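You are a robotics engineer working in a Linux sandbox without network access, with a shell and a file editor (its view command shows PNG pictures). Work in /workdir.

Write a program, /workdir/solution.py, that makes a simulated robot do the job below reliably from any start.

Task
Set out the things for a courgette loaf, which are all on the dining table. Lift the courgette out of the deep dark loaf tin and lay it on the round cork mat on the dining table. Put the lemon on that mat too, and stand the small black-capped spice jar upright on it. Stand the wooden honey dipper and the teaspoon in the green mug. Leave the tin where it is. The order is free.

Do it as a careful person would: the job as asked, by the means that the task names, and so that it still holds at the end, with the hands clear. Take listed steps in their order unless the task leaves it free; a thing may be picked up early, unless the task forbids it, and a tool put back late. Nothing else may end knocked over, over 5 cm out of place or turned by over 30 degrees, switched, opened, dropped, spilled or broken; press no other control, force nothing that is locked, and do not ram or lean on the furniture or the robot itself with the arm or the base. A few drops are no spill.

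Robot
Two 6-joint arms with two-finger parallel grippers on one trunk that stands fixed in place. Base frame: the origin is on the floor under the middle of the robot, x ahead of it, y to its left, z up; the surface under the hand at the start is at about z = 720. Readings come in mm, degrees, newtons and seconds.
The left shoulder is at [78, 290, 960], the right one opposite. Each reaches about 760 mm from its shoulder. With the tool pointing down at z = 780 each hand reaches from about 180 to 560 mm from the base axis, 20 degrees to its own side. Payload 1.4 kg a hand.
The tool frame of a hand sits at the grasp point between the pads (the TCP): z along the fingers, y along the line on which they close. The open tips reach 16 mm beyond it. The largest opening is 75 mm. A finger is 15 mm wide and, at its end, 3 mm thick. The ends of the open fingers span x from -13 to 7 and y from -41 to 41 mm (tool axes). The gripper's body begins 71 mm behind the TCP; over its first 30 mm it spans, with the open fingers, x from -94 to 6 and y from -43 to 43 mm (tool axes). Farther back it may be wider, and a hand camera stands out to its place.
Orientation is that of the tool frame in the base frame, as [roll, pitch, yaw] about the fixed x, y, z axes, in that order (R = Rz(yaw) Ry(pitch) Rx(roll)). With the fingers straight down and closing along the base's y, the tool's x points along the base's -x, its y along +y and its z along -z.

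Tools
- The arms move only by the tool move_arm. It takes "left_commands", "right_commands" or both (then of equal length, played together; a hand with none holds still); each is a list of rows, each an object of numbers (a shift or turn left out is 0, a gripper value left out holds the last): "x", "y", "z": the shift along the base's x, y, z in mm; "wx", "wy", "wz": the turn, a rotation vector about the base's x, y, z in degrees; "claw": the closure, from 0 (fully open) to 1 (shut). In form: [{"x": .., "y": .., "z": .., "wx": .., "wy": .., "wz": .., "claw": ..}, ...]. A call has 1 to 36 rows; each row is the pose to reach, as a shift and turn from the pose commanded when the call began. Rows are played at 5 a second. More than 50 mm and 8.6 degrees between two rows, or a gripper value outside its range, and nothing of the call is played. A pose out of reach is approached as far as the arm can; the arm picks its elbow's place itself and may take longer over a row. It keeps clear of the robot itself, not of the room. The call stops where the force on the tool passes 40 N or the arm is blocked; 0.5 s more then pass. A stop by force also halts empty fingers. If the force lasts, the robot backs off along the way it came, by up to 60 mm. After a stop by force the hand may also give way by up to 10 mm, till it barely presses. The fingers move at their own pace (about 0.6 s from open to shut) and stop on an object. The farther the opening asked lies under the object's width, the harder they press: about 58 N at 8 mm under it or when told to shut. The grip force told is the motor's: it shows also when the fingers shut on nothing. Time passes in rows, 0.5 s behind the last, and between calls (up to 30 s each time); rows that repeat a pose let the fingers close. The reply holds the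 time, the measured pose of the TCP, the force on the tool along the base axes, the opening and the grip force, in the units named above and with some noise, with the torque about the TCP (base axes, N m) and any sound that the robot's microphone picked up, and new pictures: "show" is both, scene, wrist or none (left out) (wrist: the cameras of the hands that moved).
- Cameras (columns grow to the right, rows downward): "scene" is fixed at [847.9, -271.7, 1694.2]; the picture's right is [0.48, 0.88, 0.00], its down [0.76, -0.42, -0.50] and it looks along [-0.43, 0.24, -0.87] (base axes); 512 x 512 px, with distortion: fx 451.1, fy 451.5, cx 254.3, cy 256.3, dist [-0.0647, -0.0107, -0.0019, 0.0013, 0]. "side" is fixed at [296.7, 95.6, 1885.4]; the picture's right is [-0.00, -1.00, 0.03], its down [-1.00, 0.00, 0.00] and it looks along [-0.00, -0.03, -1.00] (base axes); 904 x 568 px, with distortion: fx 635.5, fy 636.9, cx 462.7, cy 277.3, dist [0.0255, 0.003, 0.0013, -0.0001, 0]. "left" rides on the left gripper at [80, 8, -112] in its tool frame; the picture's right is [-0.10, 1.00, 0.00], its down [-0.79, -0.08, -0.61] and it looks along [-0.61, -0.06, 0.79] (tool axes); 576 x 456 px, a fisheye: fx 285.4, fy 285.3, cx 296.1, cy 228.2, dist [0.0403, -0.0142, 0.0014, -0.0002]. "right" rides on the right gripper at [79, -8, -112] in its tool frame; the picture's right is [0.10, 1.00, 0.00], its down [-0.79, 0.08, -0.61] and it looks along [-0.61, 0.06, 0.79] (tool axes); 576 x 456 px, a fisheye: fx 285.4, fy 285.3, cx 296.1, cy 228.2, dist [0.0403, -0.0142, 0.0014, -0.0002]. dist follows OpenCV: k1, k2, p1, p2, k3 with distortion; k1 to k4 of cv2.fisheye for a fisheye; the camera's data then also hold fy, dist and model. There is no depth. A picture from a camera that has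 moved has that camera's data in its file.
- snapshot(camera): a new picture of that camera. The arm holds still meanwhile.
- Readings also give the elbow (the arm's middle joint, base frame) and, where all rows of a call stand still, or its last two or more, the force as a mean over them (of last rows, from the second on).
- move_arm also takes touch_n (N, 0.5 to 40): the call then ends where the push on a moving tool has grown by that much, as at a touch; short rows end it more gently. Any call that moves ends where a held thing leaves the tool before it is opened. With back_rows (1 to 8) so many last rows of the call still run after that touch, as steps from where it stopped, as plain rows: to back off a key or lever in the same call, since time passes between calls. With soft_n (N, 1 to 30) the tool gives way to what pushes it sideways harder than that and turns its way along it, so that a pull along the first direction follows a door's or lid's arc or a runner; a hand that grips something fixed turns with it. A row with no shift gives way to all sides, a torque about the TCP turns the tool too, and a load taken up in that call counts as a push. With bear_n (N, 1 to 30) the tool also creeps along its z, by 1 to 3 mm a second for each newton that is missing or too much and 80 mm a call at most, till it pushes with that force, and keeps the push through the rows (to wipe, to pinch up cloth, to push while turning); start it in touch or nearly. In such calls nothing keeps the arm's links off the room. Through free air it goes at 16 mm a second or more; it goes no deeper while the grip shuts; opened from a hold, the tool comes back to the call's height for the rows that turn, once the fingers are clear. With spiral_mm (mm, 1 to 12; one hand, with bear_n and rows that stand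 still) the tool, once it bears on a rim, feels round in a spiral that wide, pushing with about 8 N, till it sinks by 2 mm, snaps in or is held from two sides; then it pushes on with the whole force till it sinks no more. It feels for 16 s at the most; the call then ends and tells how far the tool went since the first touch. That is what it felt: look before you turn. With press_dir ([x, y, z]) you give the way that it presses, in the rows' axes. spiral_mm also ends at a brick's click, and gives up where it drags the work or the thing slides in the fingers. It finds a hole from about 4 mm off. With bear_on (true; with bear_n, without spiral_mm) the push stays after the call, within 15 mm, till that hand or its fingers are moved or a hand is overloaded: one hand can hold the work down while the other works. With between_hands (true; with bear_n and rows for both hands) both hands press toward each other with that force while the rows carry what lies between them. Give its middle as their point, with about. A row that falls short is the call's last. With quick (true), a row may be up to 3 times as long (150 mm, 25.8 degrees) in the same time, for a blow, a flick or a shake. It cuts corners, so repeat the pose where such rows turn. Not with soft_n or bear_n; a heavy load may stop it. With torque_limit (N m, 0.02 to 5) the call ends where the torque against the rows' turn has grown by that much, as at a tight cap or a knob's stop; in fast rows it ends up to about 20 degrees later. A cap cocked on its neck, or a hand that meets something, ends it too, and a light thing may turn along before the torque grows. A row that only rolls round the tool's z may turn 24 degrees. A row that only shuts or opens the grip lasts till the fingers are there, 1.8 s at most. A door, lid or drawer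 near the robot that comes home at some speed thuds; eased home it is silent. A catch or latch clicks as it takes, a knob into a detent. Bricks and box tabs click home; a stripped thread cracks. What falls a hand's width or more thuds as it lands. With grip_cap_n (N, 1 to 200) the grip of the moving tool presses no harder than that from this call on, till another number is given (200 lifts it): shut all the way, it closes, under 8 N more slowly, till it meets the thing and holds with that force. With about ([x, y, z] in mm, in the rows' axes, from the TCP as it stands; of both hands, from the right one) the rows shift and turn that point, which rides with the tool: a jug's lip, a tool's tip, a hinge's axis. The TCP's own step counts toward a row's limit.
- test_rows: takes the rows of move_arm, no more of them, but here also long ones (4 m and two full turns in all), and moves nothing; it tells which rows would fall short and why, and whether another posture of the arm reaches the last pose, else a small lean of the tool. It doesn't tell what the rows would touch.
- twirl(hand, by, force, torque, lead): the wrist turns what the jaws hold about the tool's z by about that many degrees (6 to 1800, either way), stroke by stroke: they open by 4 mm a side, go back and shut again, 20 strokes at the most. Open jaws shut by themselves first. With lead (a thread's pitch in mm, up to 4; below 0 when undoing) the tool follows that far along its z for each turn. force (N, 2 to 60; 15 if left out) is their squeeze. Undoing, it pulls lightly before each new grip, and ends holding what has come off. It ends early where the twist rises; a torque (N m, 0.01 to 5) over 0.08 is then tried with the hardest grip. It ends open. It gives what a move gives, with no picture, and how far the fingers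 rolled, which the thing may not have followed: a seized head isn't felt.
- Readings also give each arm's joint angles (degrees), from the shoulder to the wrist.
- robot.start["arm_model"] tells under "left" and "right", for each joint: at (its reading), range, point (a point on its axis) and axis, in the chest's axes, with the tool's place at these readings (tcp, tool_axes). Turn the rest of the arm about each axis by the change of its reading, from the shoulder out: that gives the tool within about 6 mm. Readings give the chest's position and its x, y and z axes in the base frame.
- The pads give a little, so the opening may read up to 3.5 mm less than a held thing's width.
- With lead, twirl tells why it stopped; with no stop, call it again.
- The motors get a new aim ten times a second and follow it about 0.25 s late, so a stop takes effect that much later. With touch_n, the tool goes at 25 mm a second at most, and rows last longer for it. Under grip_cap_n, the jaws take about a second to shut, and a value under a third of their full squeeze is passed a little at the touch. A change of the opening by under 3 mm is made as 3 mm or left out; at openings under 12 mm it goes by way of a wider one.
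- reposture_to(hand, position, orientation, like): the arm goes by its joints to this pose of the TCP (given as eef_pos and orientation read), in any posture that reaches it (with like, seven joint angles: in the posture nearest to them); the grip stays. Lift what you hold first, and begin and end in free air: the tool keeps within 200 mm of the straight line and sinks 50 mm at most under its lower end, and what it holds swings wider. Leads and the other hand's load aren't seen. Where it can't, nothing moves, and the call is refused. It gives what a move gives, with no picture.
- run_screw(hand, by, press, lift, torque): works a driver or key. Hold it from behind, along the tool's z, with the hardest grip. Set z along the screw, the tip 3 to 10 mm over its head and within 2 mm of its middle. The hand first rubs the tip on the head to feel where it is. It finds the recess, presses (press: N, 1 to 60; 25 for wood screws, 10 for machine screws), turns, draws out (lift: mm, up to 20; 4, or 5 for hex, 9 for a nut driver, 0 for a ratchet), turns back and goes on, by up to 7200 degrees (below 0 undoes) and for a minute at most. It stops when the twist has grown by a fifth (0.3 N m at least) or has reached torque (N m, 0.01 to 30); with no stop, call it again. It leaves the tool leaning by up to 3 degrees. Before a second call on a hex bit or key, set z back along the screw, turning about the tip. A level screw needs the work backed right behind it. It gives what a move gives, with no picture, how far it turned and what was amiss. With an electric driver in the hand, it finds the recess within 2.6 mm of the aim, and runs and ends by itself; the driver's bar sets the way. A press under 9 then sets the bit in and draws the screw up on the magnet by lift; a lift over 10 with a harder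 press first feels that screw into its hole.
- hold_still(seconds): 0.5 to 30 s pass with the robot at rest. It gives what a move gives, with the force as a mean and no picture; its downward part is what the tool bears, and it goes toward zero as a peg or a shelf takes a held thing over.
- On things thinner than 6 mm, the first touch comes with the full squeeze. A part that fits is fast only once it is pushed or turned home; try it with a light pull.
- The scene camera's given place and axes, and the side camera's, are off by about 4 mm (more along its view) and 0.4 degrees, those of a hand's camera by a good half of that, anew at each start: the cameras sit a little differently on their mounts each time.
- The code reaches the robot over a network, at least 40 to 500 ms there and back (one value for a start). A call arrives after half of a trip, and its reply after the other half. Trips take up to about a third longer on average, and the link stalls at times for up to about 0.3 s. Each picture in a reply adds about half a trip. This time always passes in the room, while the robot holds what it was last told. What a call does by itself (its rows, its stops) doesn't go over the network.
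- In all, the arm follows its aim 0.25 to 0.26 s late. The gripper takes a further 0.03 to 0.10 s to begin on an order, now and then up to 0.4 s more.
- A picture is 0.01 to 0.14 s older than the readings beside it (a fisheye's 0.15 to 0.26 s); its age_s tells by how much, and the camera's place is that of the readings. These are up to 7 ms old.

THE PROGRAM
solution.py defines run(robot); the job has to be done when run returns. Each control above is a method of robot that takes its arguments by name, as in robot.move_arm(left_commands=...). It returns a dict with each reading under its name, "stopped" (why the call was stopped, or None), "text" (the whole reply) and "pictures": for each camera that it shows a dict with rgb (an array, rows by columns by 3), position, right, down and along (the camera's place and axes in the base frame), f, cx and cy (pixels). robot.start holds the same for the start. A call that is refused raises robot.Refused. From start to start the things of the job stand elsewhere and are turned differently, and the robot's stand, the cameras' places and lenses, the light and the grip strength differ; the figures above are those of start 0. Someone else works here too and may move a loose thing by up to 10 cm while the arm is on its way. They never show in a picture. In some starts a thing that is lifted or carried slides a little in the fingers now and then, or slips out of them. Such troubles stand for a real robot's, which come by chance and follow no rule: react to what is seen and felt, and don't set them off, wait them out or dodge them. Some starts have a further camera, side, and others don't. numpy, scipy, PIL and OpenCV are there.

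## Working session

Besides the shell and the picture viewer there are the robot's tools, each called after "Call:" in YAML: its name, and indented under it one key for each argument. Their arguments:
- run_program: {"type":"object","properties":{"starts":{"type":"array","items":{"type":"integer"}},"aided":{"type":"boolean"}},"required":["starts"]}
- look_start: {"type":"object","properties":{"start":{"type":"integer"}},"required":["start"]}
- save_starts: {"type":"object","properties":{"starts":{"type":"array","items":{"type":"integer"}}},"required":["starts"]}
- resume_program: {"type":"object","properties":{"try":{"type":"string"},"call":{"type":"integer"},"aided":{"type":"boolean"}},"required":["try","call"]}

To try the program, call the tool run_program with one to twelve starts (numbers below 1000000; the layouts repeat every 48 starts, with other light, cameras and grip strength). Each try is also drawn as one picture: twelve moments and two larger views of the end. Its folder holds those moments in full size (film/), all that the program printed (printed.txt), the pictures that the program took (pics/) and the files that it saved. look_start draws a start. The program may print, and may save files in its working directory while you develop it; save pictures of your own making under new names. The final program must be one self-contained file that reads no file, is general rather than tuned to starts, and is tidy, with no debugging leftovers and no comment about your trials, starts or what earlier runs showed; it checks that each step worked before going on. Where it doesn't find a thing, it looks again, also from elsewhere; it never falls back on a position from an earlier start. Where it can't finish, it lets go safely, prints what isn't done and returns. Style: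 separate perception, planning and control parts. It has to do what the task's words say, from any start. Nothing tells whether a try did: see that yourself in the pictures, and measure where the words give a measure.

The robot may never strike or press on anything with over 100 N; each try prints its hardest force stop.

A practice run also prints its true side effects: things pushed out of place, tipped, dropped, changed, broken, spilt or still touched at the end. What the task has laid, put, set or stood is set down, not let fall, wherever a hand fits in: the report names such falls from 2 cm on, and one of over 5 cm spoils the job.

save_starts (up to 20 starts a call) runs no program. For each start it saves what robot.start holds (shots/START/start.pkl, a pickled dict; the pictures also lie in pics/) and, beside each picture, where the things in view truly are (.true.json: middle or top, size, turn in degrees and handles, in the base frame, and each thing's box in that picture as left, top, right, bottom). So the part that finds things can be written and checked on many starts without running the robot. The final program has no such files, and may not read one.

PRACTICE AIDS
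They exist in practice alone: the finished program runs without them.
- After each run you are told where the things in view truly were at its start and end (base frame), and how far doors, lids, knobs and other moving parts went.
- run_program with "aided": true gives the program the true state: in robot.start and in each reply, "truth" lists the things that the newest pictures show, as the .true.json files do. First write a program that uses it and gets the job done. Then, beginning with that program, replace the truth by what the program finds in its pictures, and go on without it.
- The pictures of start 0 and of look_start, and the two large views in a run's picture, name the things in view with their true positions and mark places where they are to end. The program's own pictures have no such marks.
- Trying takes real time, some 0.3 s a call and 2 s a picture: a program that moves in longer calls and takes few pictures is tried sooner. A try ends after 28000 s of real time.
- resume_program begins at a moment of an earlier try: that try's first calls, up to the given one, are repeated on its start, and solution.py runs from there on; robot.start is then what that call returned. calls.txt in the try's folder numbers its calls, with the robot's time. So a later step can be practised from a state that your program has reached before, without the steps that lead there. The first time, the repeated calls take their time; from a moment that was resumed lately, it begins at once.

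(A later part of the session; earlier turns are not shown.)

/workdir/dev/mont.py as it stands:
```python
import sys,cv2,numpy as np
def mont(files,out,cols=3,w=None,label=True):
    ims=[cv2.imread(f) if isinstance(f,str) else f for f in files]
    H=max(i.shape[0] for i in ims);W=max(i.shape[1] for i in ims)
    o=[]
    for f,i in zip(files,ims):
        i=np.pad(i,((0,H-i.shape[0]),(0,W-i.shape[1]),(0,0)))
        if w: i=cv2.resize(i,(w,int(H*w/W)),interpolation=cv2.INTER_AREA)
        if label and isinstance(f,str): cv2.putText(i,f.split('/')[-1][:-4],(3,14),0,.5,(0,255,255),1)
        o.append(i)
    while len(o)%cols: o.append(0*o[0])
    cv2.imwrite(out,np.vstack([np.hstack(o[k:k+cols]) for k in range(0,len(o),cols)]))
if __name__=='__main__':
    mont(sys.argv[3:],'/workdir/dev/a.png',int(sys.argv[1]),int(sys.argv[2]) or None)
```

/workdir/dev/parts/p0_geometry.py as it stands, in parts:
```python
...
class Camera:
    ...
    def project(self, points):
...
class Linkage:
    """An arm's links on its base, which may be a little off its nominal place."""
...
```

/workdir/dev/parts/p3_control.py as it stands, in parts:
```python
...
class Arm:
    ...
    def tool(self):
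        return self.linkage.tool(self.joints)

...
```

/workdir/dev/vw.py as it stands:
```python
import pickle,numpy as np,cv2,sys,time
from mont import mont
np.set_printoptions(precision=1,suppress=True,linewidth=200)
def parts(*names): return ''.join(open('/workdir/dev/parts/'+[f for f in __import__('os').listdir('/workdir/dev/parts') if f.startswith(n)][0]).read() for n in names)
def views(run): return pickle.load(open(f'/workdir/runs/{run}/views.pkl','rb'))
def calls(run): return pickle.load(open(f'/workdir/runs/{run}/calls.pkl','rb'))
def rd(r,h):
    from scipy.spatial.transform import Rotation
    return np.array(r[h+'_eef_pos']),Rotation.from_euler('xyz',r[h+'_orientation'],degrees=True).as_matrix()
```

View /workdir/dev/a.png

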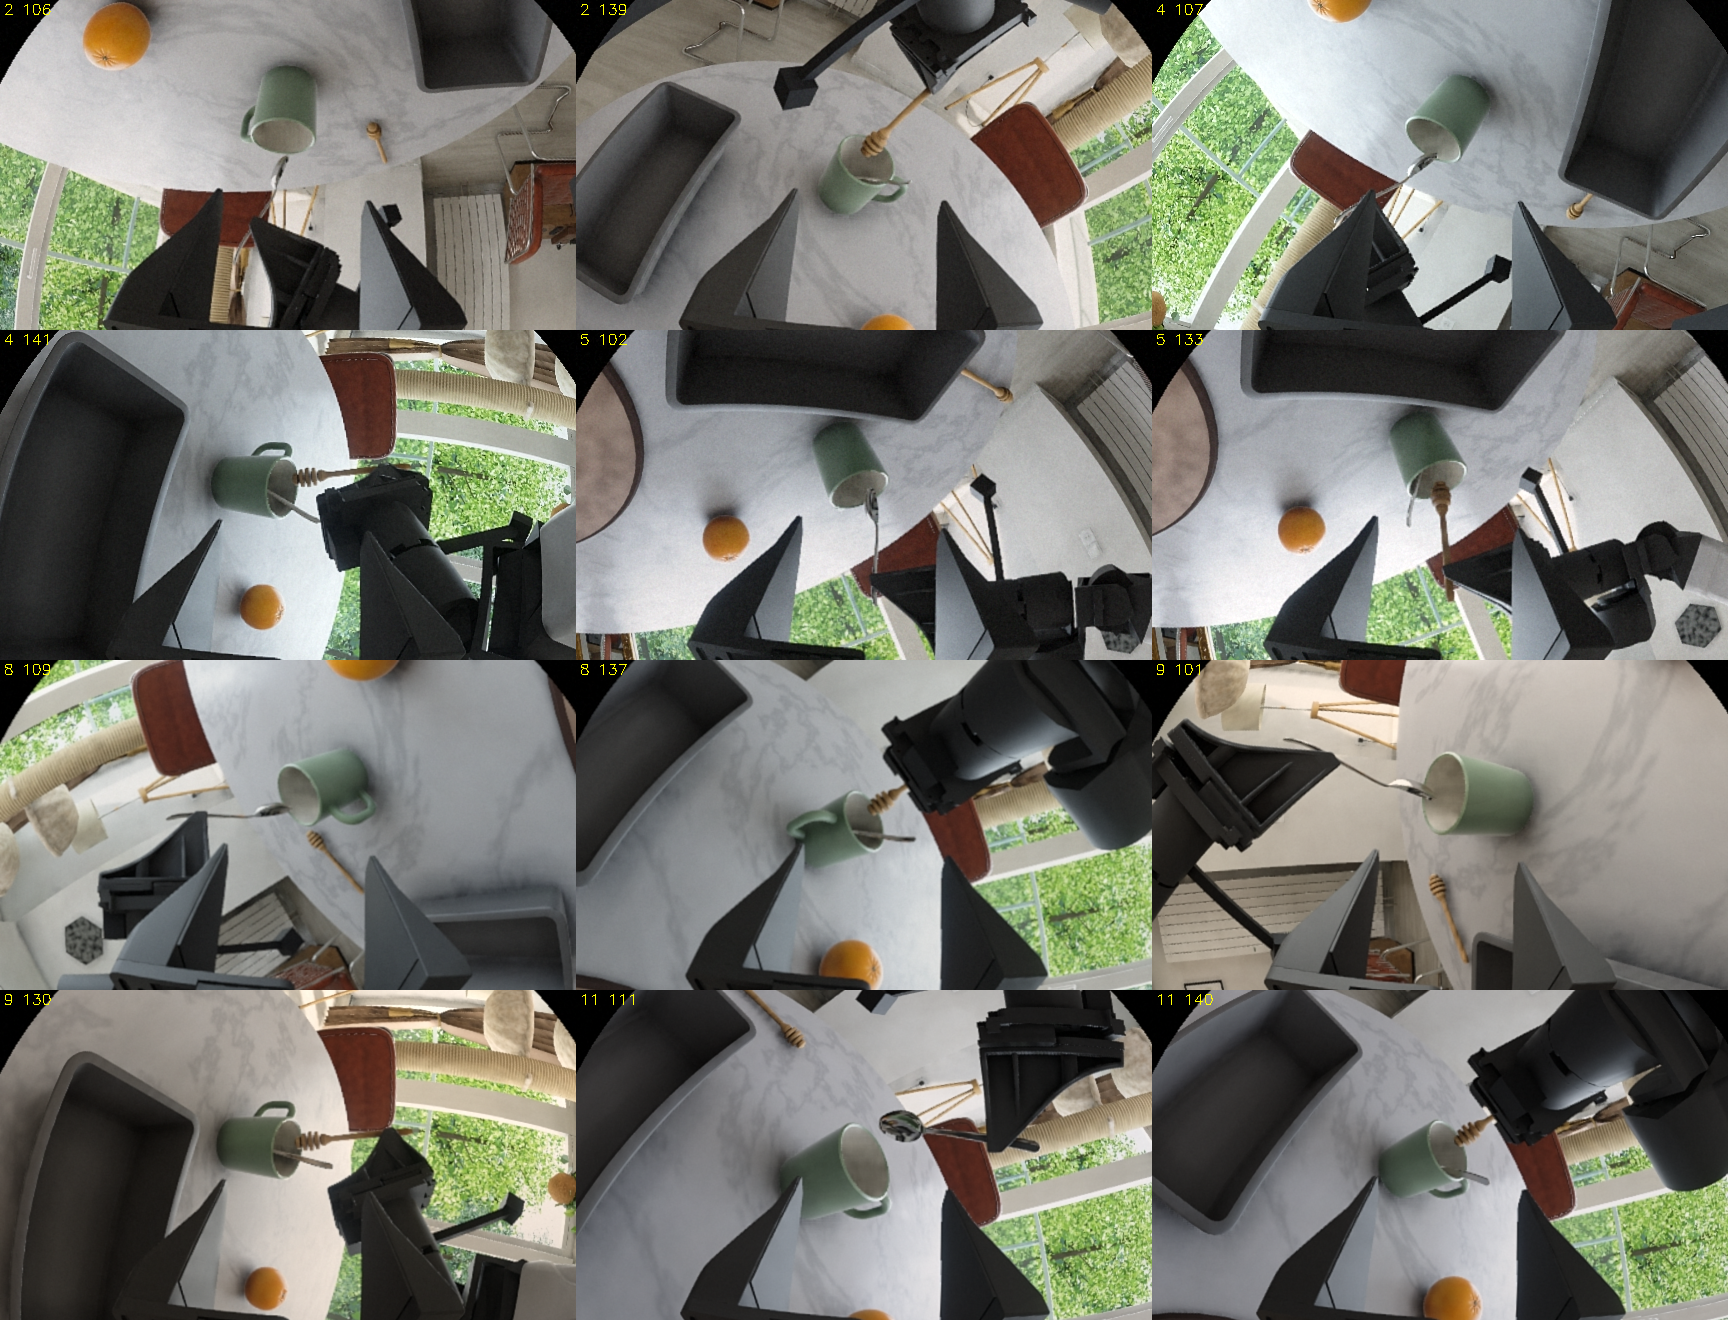

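```bash
cd /workdir/runs; for s in 1 2 4 5 8 9 11 12; do echo "== $s"; grep -E "cost|in hand|says|landed" 010_start$s/printed.txt | head -10 | cut -c1-120; done
```

```text
== 1
courgette right cost 3.336683255902652 hold [-6.1 -0.   3.1] [-178.7   -0.    19.2] opening 61.17956803637455
  in hand off [-0.9  0.8 -3.3] yaw -90.0 -90.0 tilt 0 0.0 [809.0, 856.0] 805.0 851.0 width 40.3
  in hand off [-1.8  1.  -2.6] yaw -165.0 -165.0 tilt 3 2.0 [748.0, 797.0] 745.0 792.0 width 40.3
  landed [ 7.  -3.2  0.4] [-0.3, 0.0, 0.6]
  in hand off [-2.3  1.1 -2.6] yaw -166.0 -165.0 tilt 4 -2.0 [722.0, 782.0] 727.0 774.0 width 40.3
lemon right cost 1.492016616232103 hold [ 7.1 -0.  -0.4] [178.9   0.   19.8] opening 75.0
  in hand off [-3.4  0.2 -1. ] yaw 175.0 -177.0 tilt 7 0.0 [739.0, 809.0] 745.0 803.0 width 52.1
  in hand off [-4.4 -0.8 -1.7] yaw 96.0 105.0 tilt 7 -0.0 [749.0, 818.0] 754.0 812.0 width 52.1
  landed [ 1.7  0.5 -0.9] [-5.0, 0.4, 3.1]
  in hand off [-4.  -1.  -1.4] yaw 96.0 105.0 tilt 8 -0.0 [721.0, 790.0] 726.0 784.0 width 52.1
== 2
courgette right cost 3.1563755867533283 hold [-6.4  0.   3.8] [179.9  -0.   -3.3] opening 63.45624556729364
  in hand off [ 2.4  2.3 -0.1] yaw -90.0 -90.0 tilt 0 -0.0 [805.0, 853.0] 806.0 852.0 width 40.8
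  in hand off [1.9 1.4 0.6] yaw -164.0 -165.0 tilt 2 1.0 [745.0, 797.0] 747.0 794.0 width 40.8
  landed [ 0.8 -0.1  0.2] [2.5, -0.2, 1.7]
  in hand off [ 2.   0.8 -0.1] yaw -165.0 -165.0 tilt 1 -0.0 [726.0, 773.0] 727.0 773.0 width 40.8
lemon right cost 5.644863810937428 hold [-7.4 -0.5  1.7] [  4.8 154.   22. ] opening 75.0
  in hand off [2.5 0.2 5. ] yaw -179.0 164.0 tilt 4 -0.0 [743.0, 805.0] 750.0 808.0 width 54.1
  in hand off [ 2.7 -0.   4.8] yaw 122.0 105.0 tilt 5 -1.0 [755.0, 816.0] 761.0 819.0 width 54.1
  landed [-0.5 -0.4  4. ] [-2.1, 1.7, 3.9]
  in hand off [ 2.3 -0.5  3.8] yaw 121.0 105.0 tilt 4 -0.0 [724.0, 785.0] 730.0 788.0 width 54.1
== 4
courgette right cost 3.4289759541297467 hold [-5.9 -0.   2.9] [-178.4   -0.    22.1] opening 61.72180429497353
  in hand off [-0.4  2.1 -2.4] yaw -89.0 -90.0 tilt 1 -0.0 [806.0, 857.0] 806.0 852.0 width 40.9
  in hand off [-0.7  0.9 -2.5] yaw -164.0 -164.0 tilt 0 1.0 [754.0, 801.0] 750.0 796.0 width 40.9
  landed [ 8.3 -0.5  3.2] [0.2, 0.2, -0.9]
  in hand off [-0.6 -0.  -2.8] yaw -165.0 -165.0 tilt 3 -2.0 [726.0, 784.0] 730.0 777.0 width 40.9
lemon right cost 0.8730361873346882 hold [-6.5  0.  -2.5] [  0.  176.1   0.5] opening 75.0
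  in hand off [-4.3  0.7  1. ] yaw 32.0 31.0 tilt 1 -1.0 [746.0, 804.0] 747.0 805.0 width 50.4
  in hand off [-5.6  0.9  0.9] yaw 31.0 30.0 tilt 2 0.0 [753.0, 813.0] 755.0 813.0 width 50.4
  landed [6.7 1.2 0.8] [1.8, 0.1, 2.2]
  in hand off [-4.5  0.9  1.4] yaw 30.0 30.0 tilt 3 2.0 [724.0, 786.0] 727.0 785.0 width 50.4
== 5
courgette right cost 3.8903239182133658 hold [-1.2  0.   2.6] [177.7  -0.1 -26.7] opening 61.627266396816175
  in hand off [ 1.   2.  -1.9] yaw -90.0 -90.0 tilt 1 0.0 [808.0, 855.0] 806.0 852.0 width 40.7
  in hand off [ 1.8  0.1 -4.5] yaw 165.0 165.0 tilt 1 1.0 [752.0, 802.0] 748.0 795.0 width 40.7
  landed [-2.9 -0.1 -5.2] [-1.9, 0.7, 2.4]
  in hand off [ 1.8  0.9 -5.5] yaw 164.0 165.0 tilt 0 0.0 [726.0, 773.0] 721.0 767.0 width 40.7
lemon right cost 1.0177109505287776 hold [-6.3  0.5 -3.6] [  2.1 156.8  10.2] opening 75.0
  in hand off [0.3 1.2 1.6] yaw 104.0 102.0 tilt 0 0.0 [748.0, 806.0] 749.0 807.0 width 53.2
  in hand off [0.9 1.4 0.1] yaw 48.0 45.0 tilt 1 -0.0 [754.0, 812.0] 754.0 812.0 width 53.2
  landed [ 9.1 -1.6 -0.7] [-1.8, 0.1, 1.0]
  in hand off [ 0.5  2.  -1. ] yaw 47.0 45.0 tilt 2 1.0 [724.0, 785.0] 725.0 783.0 width 53.2
== 8
courgette right cost 6.3948988751494955 hold [ 3.7 -0.   1.5] [-174.1   -0.    45.4] opening 57.20486834256249
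  in hand off [-2.6  2.8 -1.8] yaw -93.0 -90.0 tilt 2 1.0 [798.0, 849.0] 797.0 843.0 width 40.7
  in hand off [-0.7  2.9 -2.1] yaw -167.0 -165.0 tilt 2 0.0 [757.0, 810.0] 757.0 803.0 width 40.7
  landed [ 3.8 -0.  -0.9] [-3.4, 0.8, 0.1]
  in hand off [-1.2  2.2 -3.3] yaw -167.0 -165.0 tilt 2 -1.0 [723.0, 779.0] 726.0 772.0 width 40.7
lemon right cost 0.7284260869870192 hold [-6.5  0.  -2.5] [  0.  176.1   0.5] opening 75.0
  in hand off [-0.5  3.3 -1. ] yaw 97.0 97.0 tilt 0 0.0 [750.0, 807.0] 749.0 807.0 width 52.9
  in hand off [ 0.4  2.3 -0.4] yaw 75.0 75.0 tilt 1 1.0 [757.0, 815.0] 757.0 815.0 width 52.9
  landed [-1.2 -0.1 -2.1] [0.2, 0.5, 3.9]
  in hand off [ 1.   1.9 -0.9] yaw 75.0 75.0 tilt 0 0.0 [726.0, 783.0] 724.0 782.0 width 52.9
== 9
courgette right cost 5.445609089287678 hold [-1.6 -0.   2. ] [-175.4   -0.2   37. ] opening 61.936185142325655
  in hand off [-0.7  2.8  0.2] yaw -90.0 -90.0 tilt 0 1.0 [803.0, 851.0] 803.0 849.0 width 40.1
  in hand off [-0.6  0.6 -0.6] yaw -164.0 -164.0 tilt 1 1.0 [755.0, 805.0] 755.0 801.0 width 40.1
  landed [ 1.  -0.  -1.4] [-3.9, -1.1, 1.9]
  in hand off [-0.8  1.2 -1.6] yaw -165.0 -165.0 tilt 0 -0.0 [726.0, 772.0] 725.0 771.0 width 40.1
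lemon right cost 1.3468211436113986 hold [-7.2  0.6  2.4] [  -5.1 -150.3   19.9] opening 75.0
  in hand off [-0.4 -1.9  1.1] yaw -49.0 -47.0 tilt 2 0.0 [748.0, 808.0] 750.0 808.0 width 52.2
  in hand off [-2.7 -2.5  0.6] yaw -88.0 -90.0 tilt 4 0.0 [754.0, 816.0] 757.0 815.0 width 51.5
  landed [ 0.3 -2.1  0.9] [-0.8, -0.2, 2.7]
  in hand off [-2.8 -2.1  0.5] yaw -89.0 -90.0 tilt 3 -0.0 [723.0, 786.0] 727.0 785.0 width 51.3
== 11
courgette right cost 4.4594682423805665 hold [-6.4 -0.   2.3] [-176.7   -0.1   33. ] opening 61.24542340979303
  in hand off [-5.9  6.3 -4.4] yaw -89.0 -90.0 tilt 1 1.0 [802.0, 850.0] 795.0 842.0 width 40.8
  in hand off [-0.9  2.5 -7.9] yaw -164.0 -164.0 tilt 2 1.0 [759.0, 807.0] 751.0 797.0 width 40.8
  landed [ 9.4 -0.2  5.6] [-0.3, 0.0, -0.2]
  in hand off [ -2.9   0.5 -10.2] yaw -165.0 -165.0 tilt 4 -2.0 [733.0, 793.0] 730.0 778.0 width 40.8
lemon right cost 0.842988569067745 hold [-6.6 -0.  -2.5] [ -0.  175.9  -0.7] opening 75.0
  in hand off [1.5 0.7 0.1] yaw -2.0 -3.0 tilt 0 -0.0 [747.0, 805.0] 747.0 805.0 width 53.5
  in hand off [ 1.7 -0.2 -0.9] yaw -14.0 -15.0 tilt 1 -1.0 [753.0, 812.0] 753.0 811.0 width 53.5
  landed [ 9.9  1.2 -0.4] [0.5, 0.8, 0.1]
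  in hand off [ 1.7 -0.2 -0.4] yaw -15.0 -15.0 tilt 2 2.0 [725.0, 785.0] 726.0 784.0 width 53.5
== 12
courgette right cost 4.686426785054433 hold [ 6.8 -0.   2.5] [-176.9   -0.1   30.1] opening 60.958703415536036
  in hand off [-2.1  3.5  1. ] yaw -90.0 -90.0 tilt 4 -1.0 [804.0, 858.0] 809.0 855.0 width 39.5
  in hand off [-0.5  1.3 -0.9] yaw -165.0 -164.0 tilt 2 2.0 [743.0, 794.0] 743.0 790.0 width 39.5
  landed [ 2.4 -0.1 -0.8] [-3.1, -0.8, 2.0]
  in hand off [-1.7  2.3 -0.4] yaw -166.0 -165.0 tilt 3 -0.0 [725.0, 774.0] 726.0 772.0 width 39.5
lemon right cost 0.8376413272595786 hold [-6.6 -0.  -2.5] [ -0.  175.9  -0.7] opening 75.0
  in hand off [ 0.9  1.6 -0.5] yaw 36.0 36.0 tilt 2 -1.0 [748.0, 808.0] 749.0 807.0 width 53.2
  in hand off [ 1.4  1.7 -0.7] yaw 15.0 15.0 tilt 2 -0.0 [753.0, 812.0] 752.0 810.0 width 53.2
  landed [ 0.7  0.2 -1.2] [-2.5, -1.9, 2.4]
  in hand off [ 1.2  1.3 -1.2] yaw 15.0 15.0 tilt 2 -0.0 [725.0, 784.0] 725.0 783.0 width 53.2
```

```bash
cd /workdir/dev; cat > t25.py <<'EOF'
from vw import *
ims=[]
for s,name,k in ((9,'spoon',0),(11,'spoon',0),(8,'spoon',0)):
    for v in views(f'010_start{s}'):
        l=v['arms']['left']['load']
        if v['name']=='right' and l and l['name']==name:
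            im=v['rgb'][:,:,::-1]; x,y={9:(120,50),11:(290,60),8:(150,100)}[s]
            ims.append(cv2.resize(im[y:y+120,x:x+180],None,fx=3.2,fy=3.2,interpolation=cv2.INTER_CUBIC)); break
V=views('010_start1')
for v in V:
    l=v['arms']['left']['load']
    if v['name']=='left' and l and l['name']=='spoon': ims.append(v['rgb'][:384,:,::-1])
for v in views('010_start11'):
    l=v['arms']['left']['load']
    if v['name']=='left' and l and l['name']=='spoon': ims.append(v['rgb'][:384,:,::-1])
for v in views('010_start9'):
    l=v['arms']['left']['load']
    if v['name']=='left' and l and l['name']=='spoon': ims.append(v['rgb'][:384,:,::-1])
mont(ims[:12],'a.png',3)
EOF
python3 t25.py
```

```text
(no output)
```

View /workdir/dev/a.png

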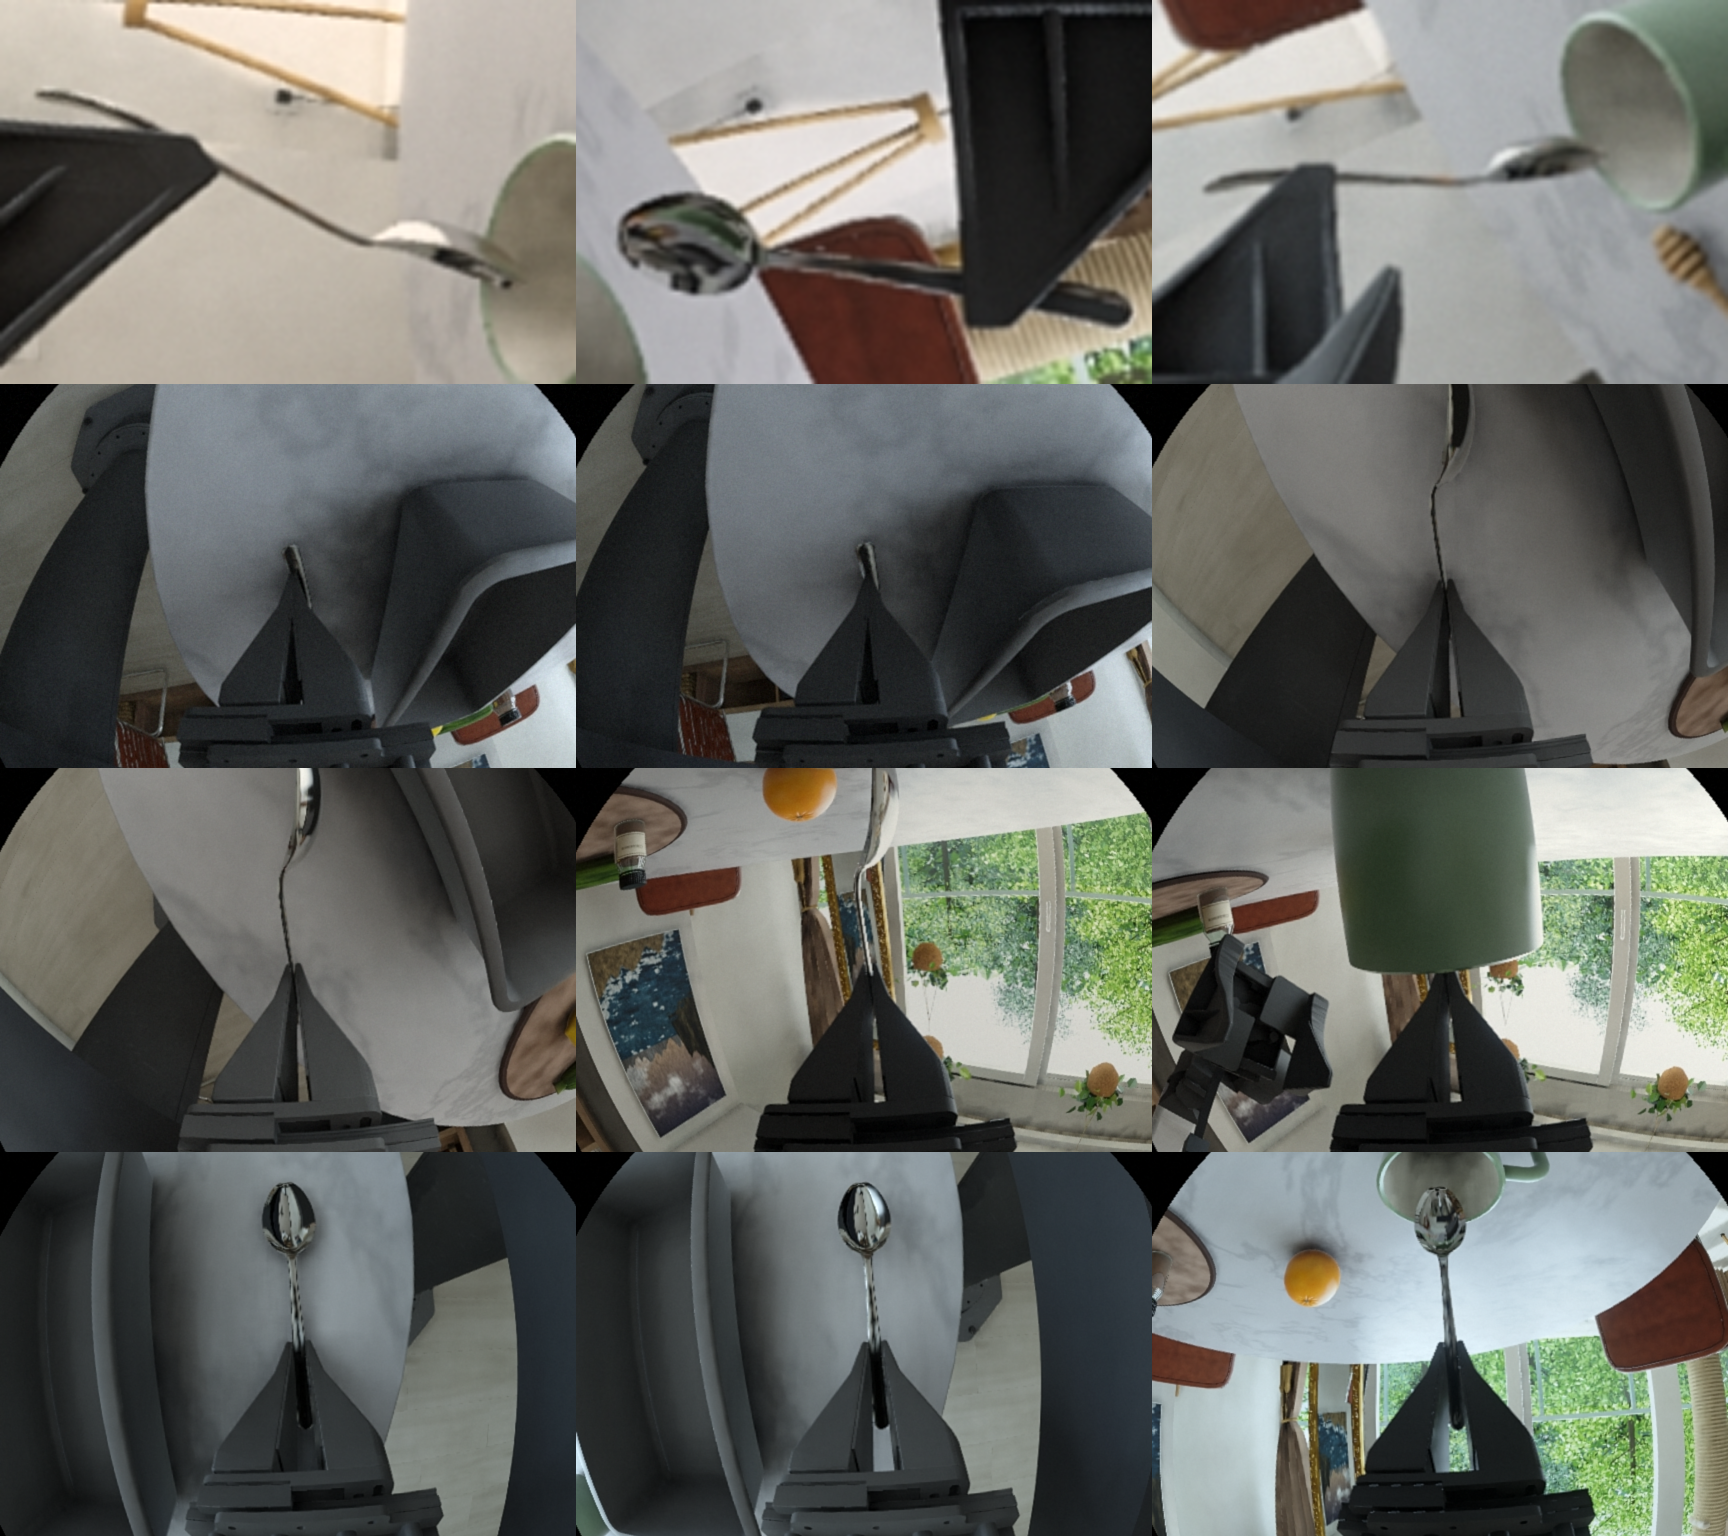

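```bash
cd /workdir/dev; cat >> vw.py <<'EOF'
def camera_of(v,G):
    c=G['Camera'].__new__(G['Camera']); c.rgb=v['rgb']; c.pose=G['Pose'](v['p'],v['R']); c.focal,c.middle,c.dist,c.fisheye=v['focal'],v['middle'],v['dist'],v['fisheye']; return c
def hidden_of(v): return np.unpackbits(v['hidden'])[:v['rgb'][...,0].size].reshape(v['rgb'].shape[:2])>0
def crop(v,px,r,size):
    im=np.pad(v['rgb'][:,:,::-1],((r,r),(r,r),(0,0))); x,y=np.clip(np.rint(px).astype(int),0,np.array(v['rgb'].shape[1::-1])-1)
    return cv2.resize(im[y:y+2*r,x:x+2*r],(size,size),interpolation=cv2.INTER_CUBIC)
EOF
cat > t26.py <<'EOF'
from vw import *
exec(parts('p0'))
ims=[]
for s in (2,4,5,8,9,11):
    V=[v for v in views(f'010_start{s}') if v['name']=='scene']
    for v in V:
        l=v['arms']['left']['load']; m=v['things'].get('mug')
        if l and Linkage('left').tool(v['arms']['left']['q']).p[2]>870:
            ims.append(crop(v,camera_of(v,globals()).project(m['centre']+70*Z),55,280))
    ims.append(crop(V[-1],camera_of(v,globals()).project(m['centre']+70*Z),55,280))
mont(ims,'a.png',6)
EOF
python3 t26.py
```

```text
(no output)
```

View /workdir/dev/a.png

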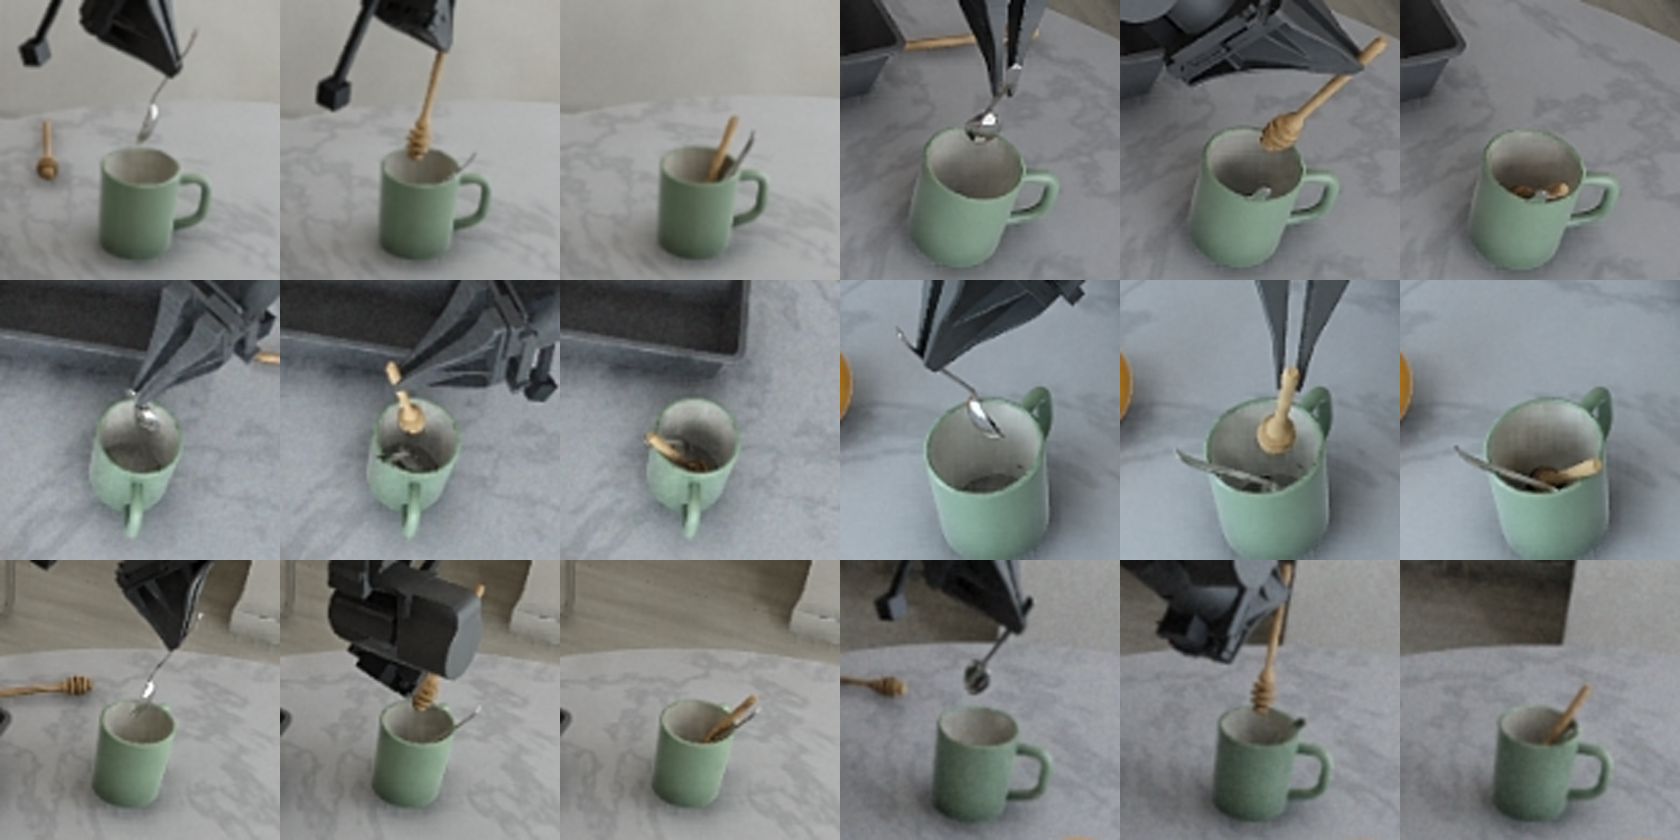

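```bash
cd /workdir; ls; ls dev dev/parts runs; cat dev/build.sh; wc -l dev/parts/*
```

```text
__pycache__
dev
pics
runs
shots
solution.py
start0
dev:
a.png
all.txt
build.sh
common.py
geo.py
m_scene0.png
m_scene1.png
m_side0.png
m_side1.png
mont.py
o1.txt
o2.txt
parts
probe1.py
probe2.py
probe3.py
probe4.py
probe_lib.py
reg.py
reg_004_start1.pkl
reg_005_start1.pkl
reg_006_start10.pkl
reg_007_start1.pkl
reg_007_start10.pkl
reg_007_start3.pkl
t1.py
t10.py
t11.py
t2.py
t20.py
t21.py
t22.py
t23.py
t24.py
t25.py
t26.py
t3.py
t4.py
t5.py
t6.py
t7.py
t8.py
t9.py
tb.py
tb2.py
tc.py
tp.py
vw.py

dev/parts:
p0_geometry.py
p1a_calibration.py
p1b_masks.py
p1c_stub.py
p2_planning.py
p3_control.py
p4_job.py
z_log.py

runs:
004_start1
005_start1
006_start10
007_start1
007_start10
007_start3
008_start1
009_start1
010_start1
010_start11
010_start12
010_start2
010_start4
010_start5
010_start8
010_start9
#!/bin/bash
# usage: build.sh stub|dev|final
cd /workdir/dev/parts
case $1 in
 stub) cat p0_geometry.py p1a_calibration.py p1b_masks.py p1c_stub.py p2_planning.py p3_control.py p4_job.py z_log.py;;
 dev) cat p0_geometry.py p1a_calibration.py p1b_masks.py p1c_things.py p2_planning.py p3_control.py p4_job.py z_log.py;;
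 final) cat p0_geometry.py p1a_calibration.py p1b_masks.py p1c_things.py p2_planning.py p3_control.py p4_job.py;;
esac > /workdir/solution.py
python3 -m py_compile /workdir/solution.py && wc /workdir/solution.py
  440 dev/parts/p0_geometry.py
  317 dev/parts/p1a_calibration.py
   33 dev/parts/p1b_masks.py
   59 dev/parts/p1c_stub.py
  386 dev/parts/p2_planning.py
  131 dev/parts/p3_control.py
  197 dev/parts/p4_job.py
   55 dev/parts/z_log.py
 1618 total
```

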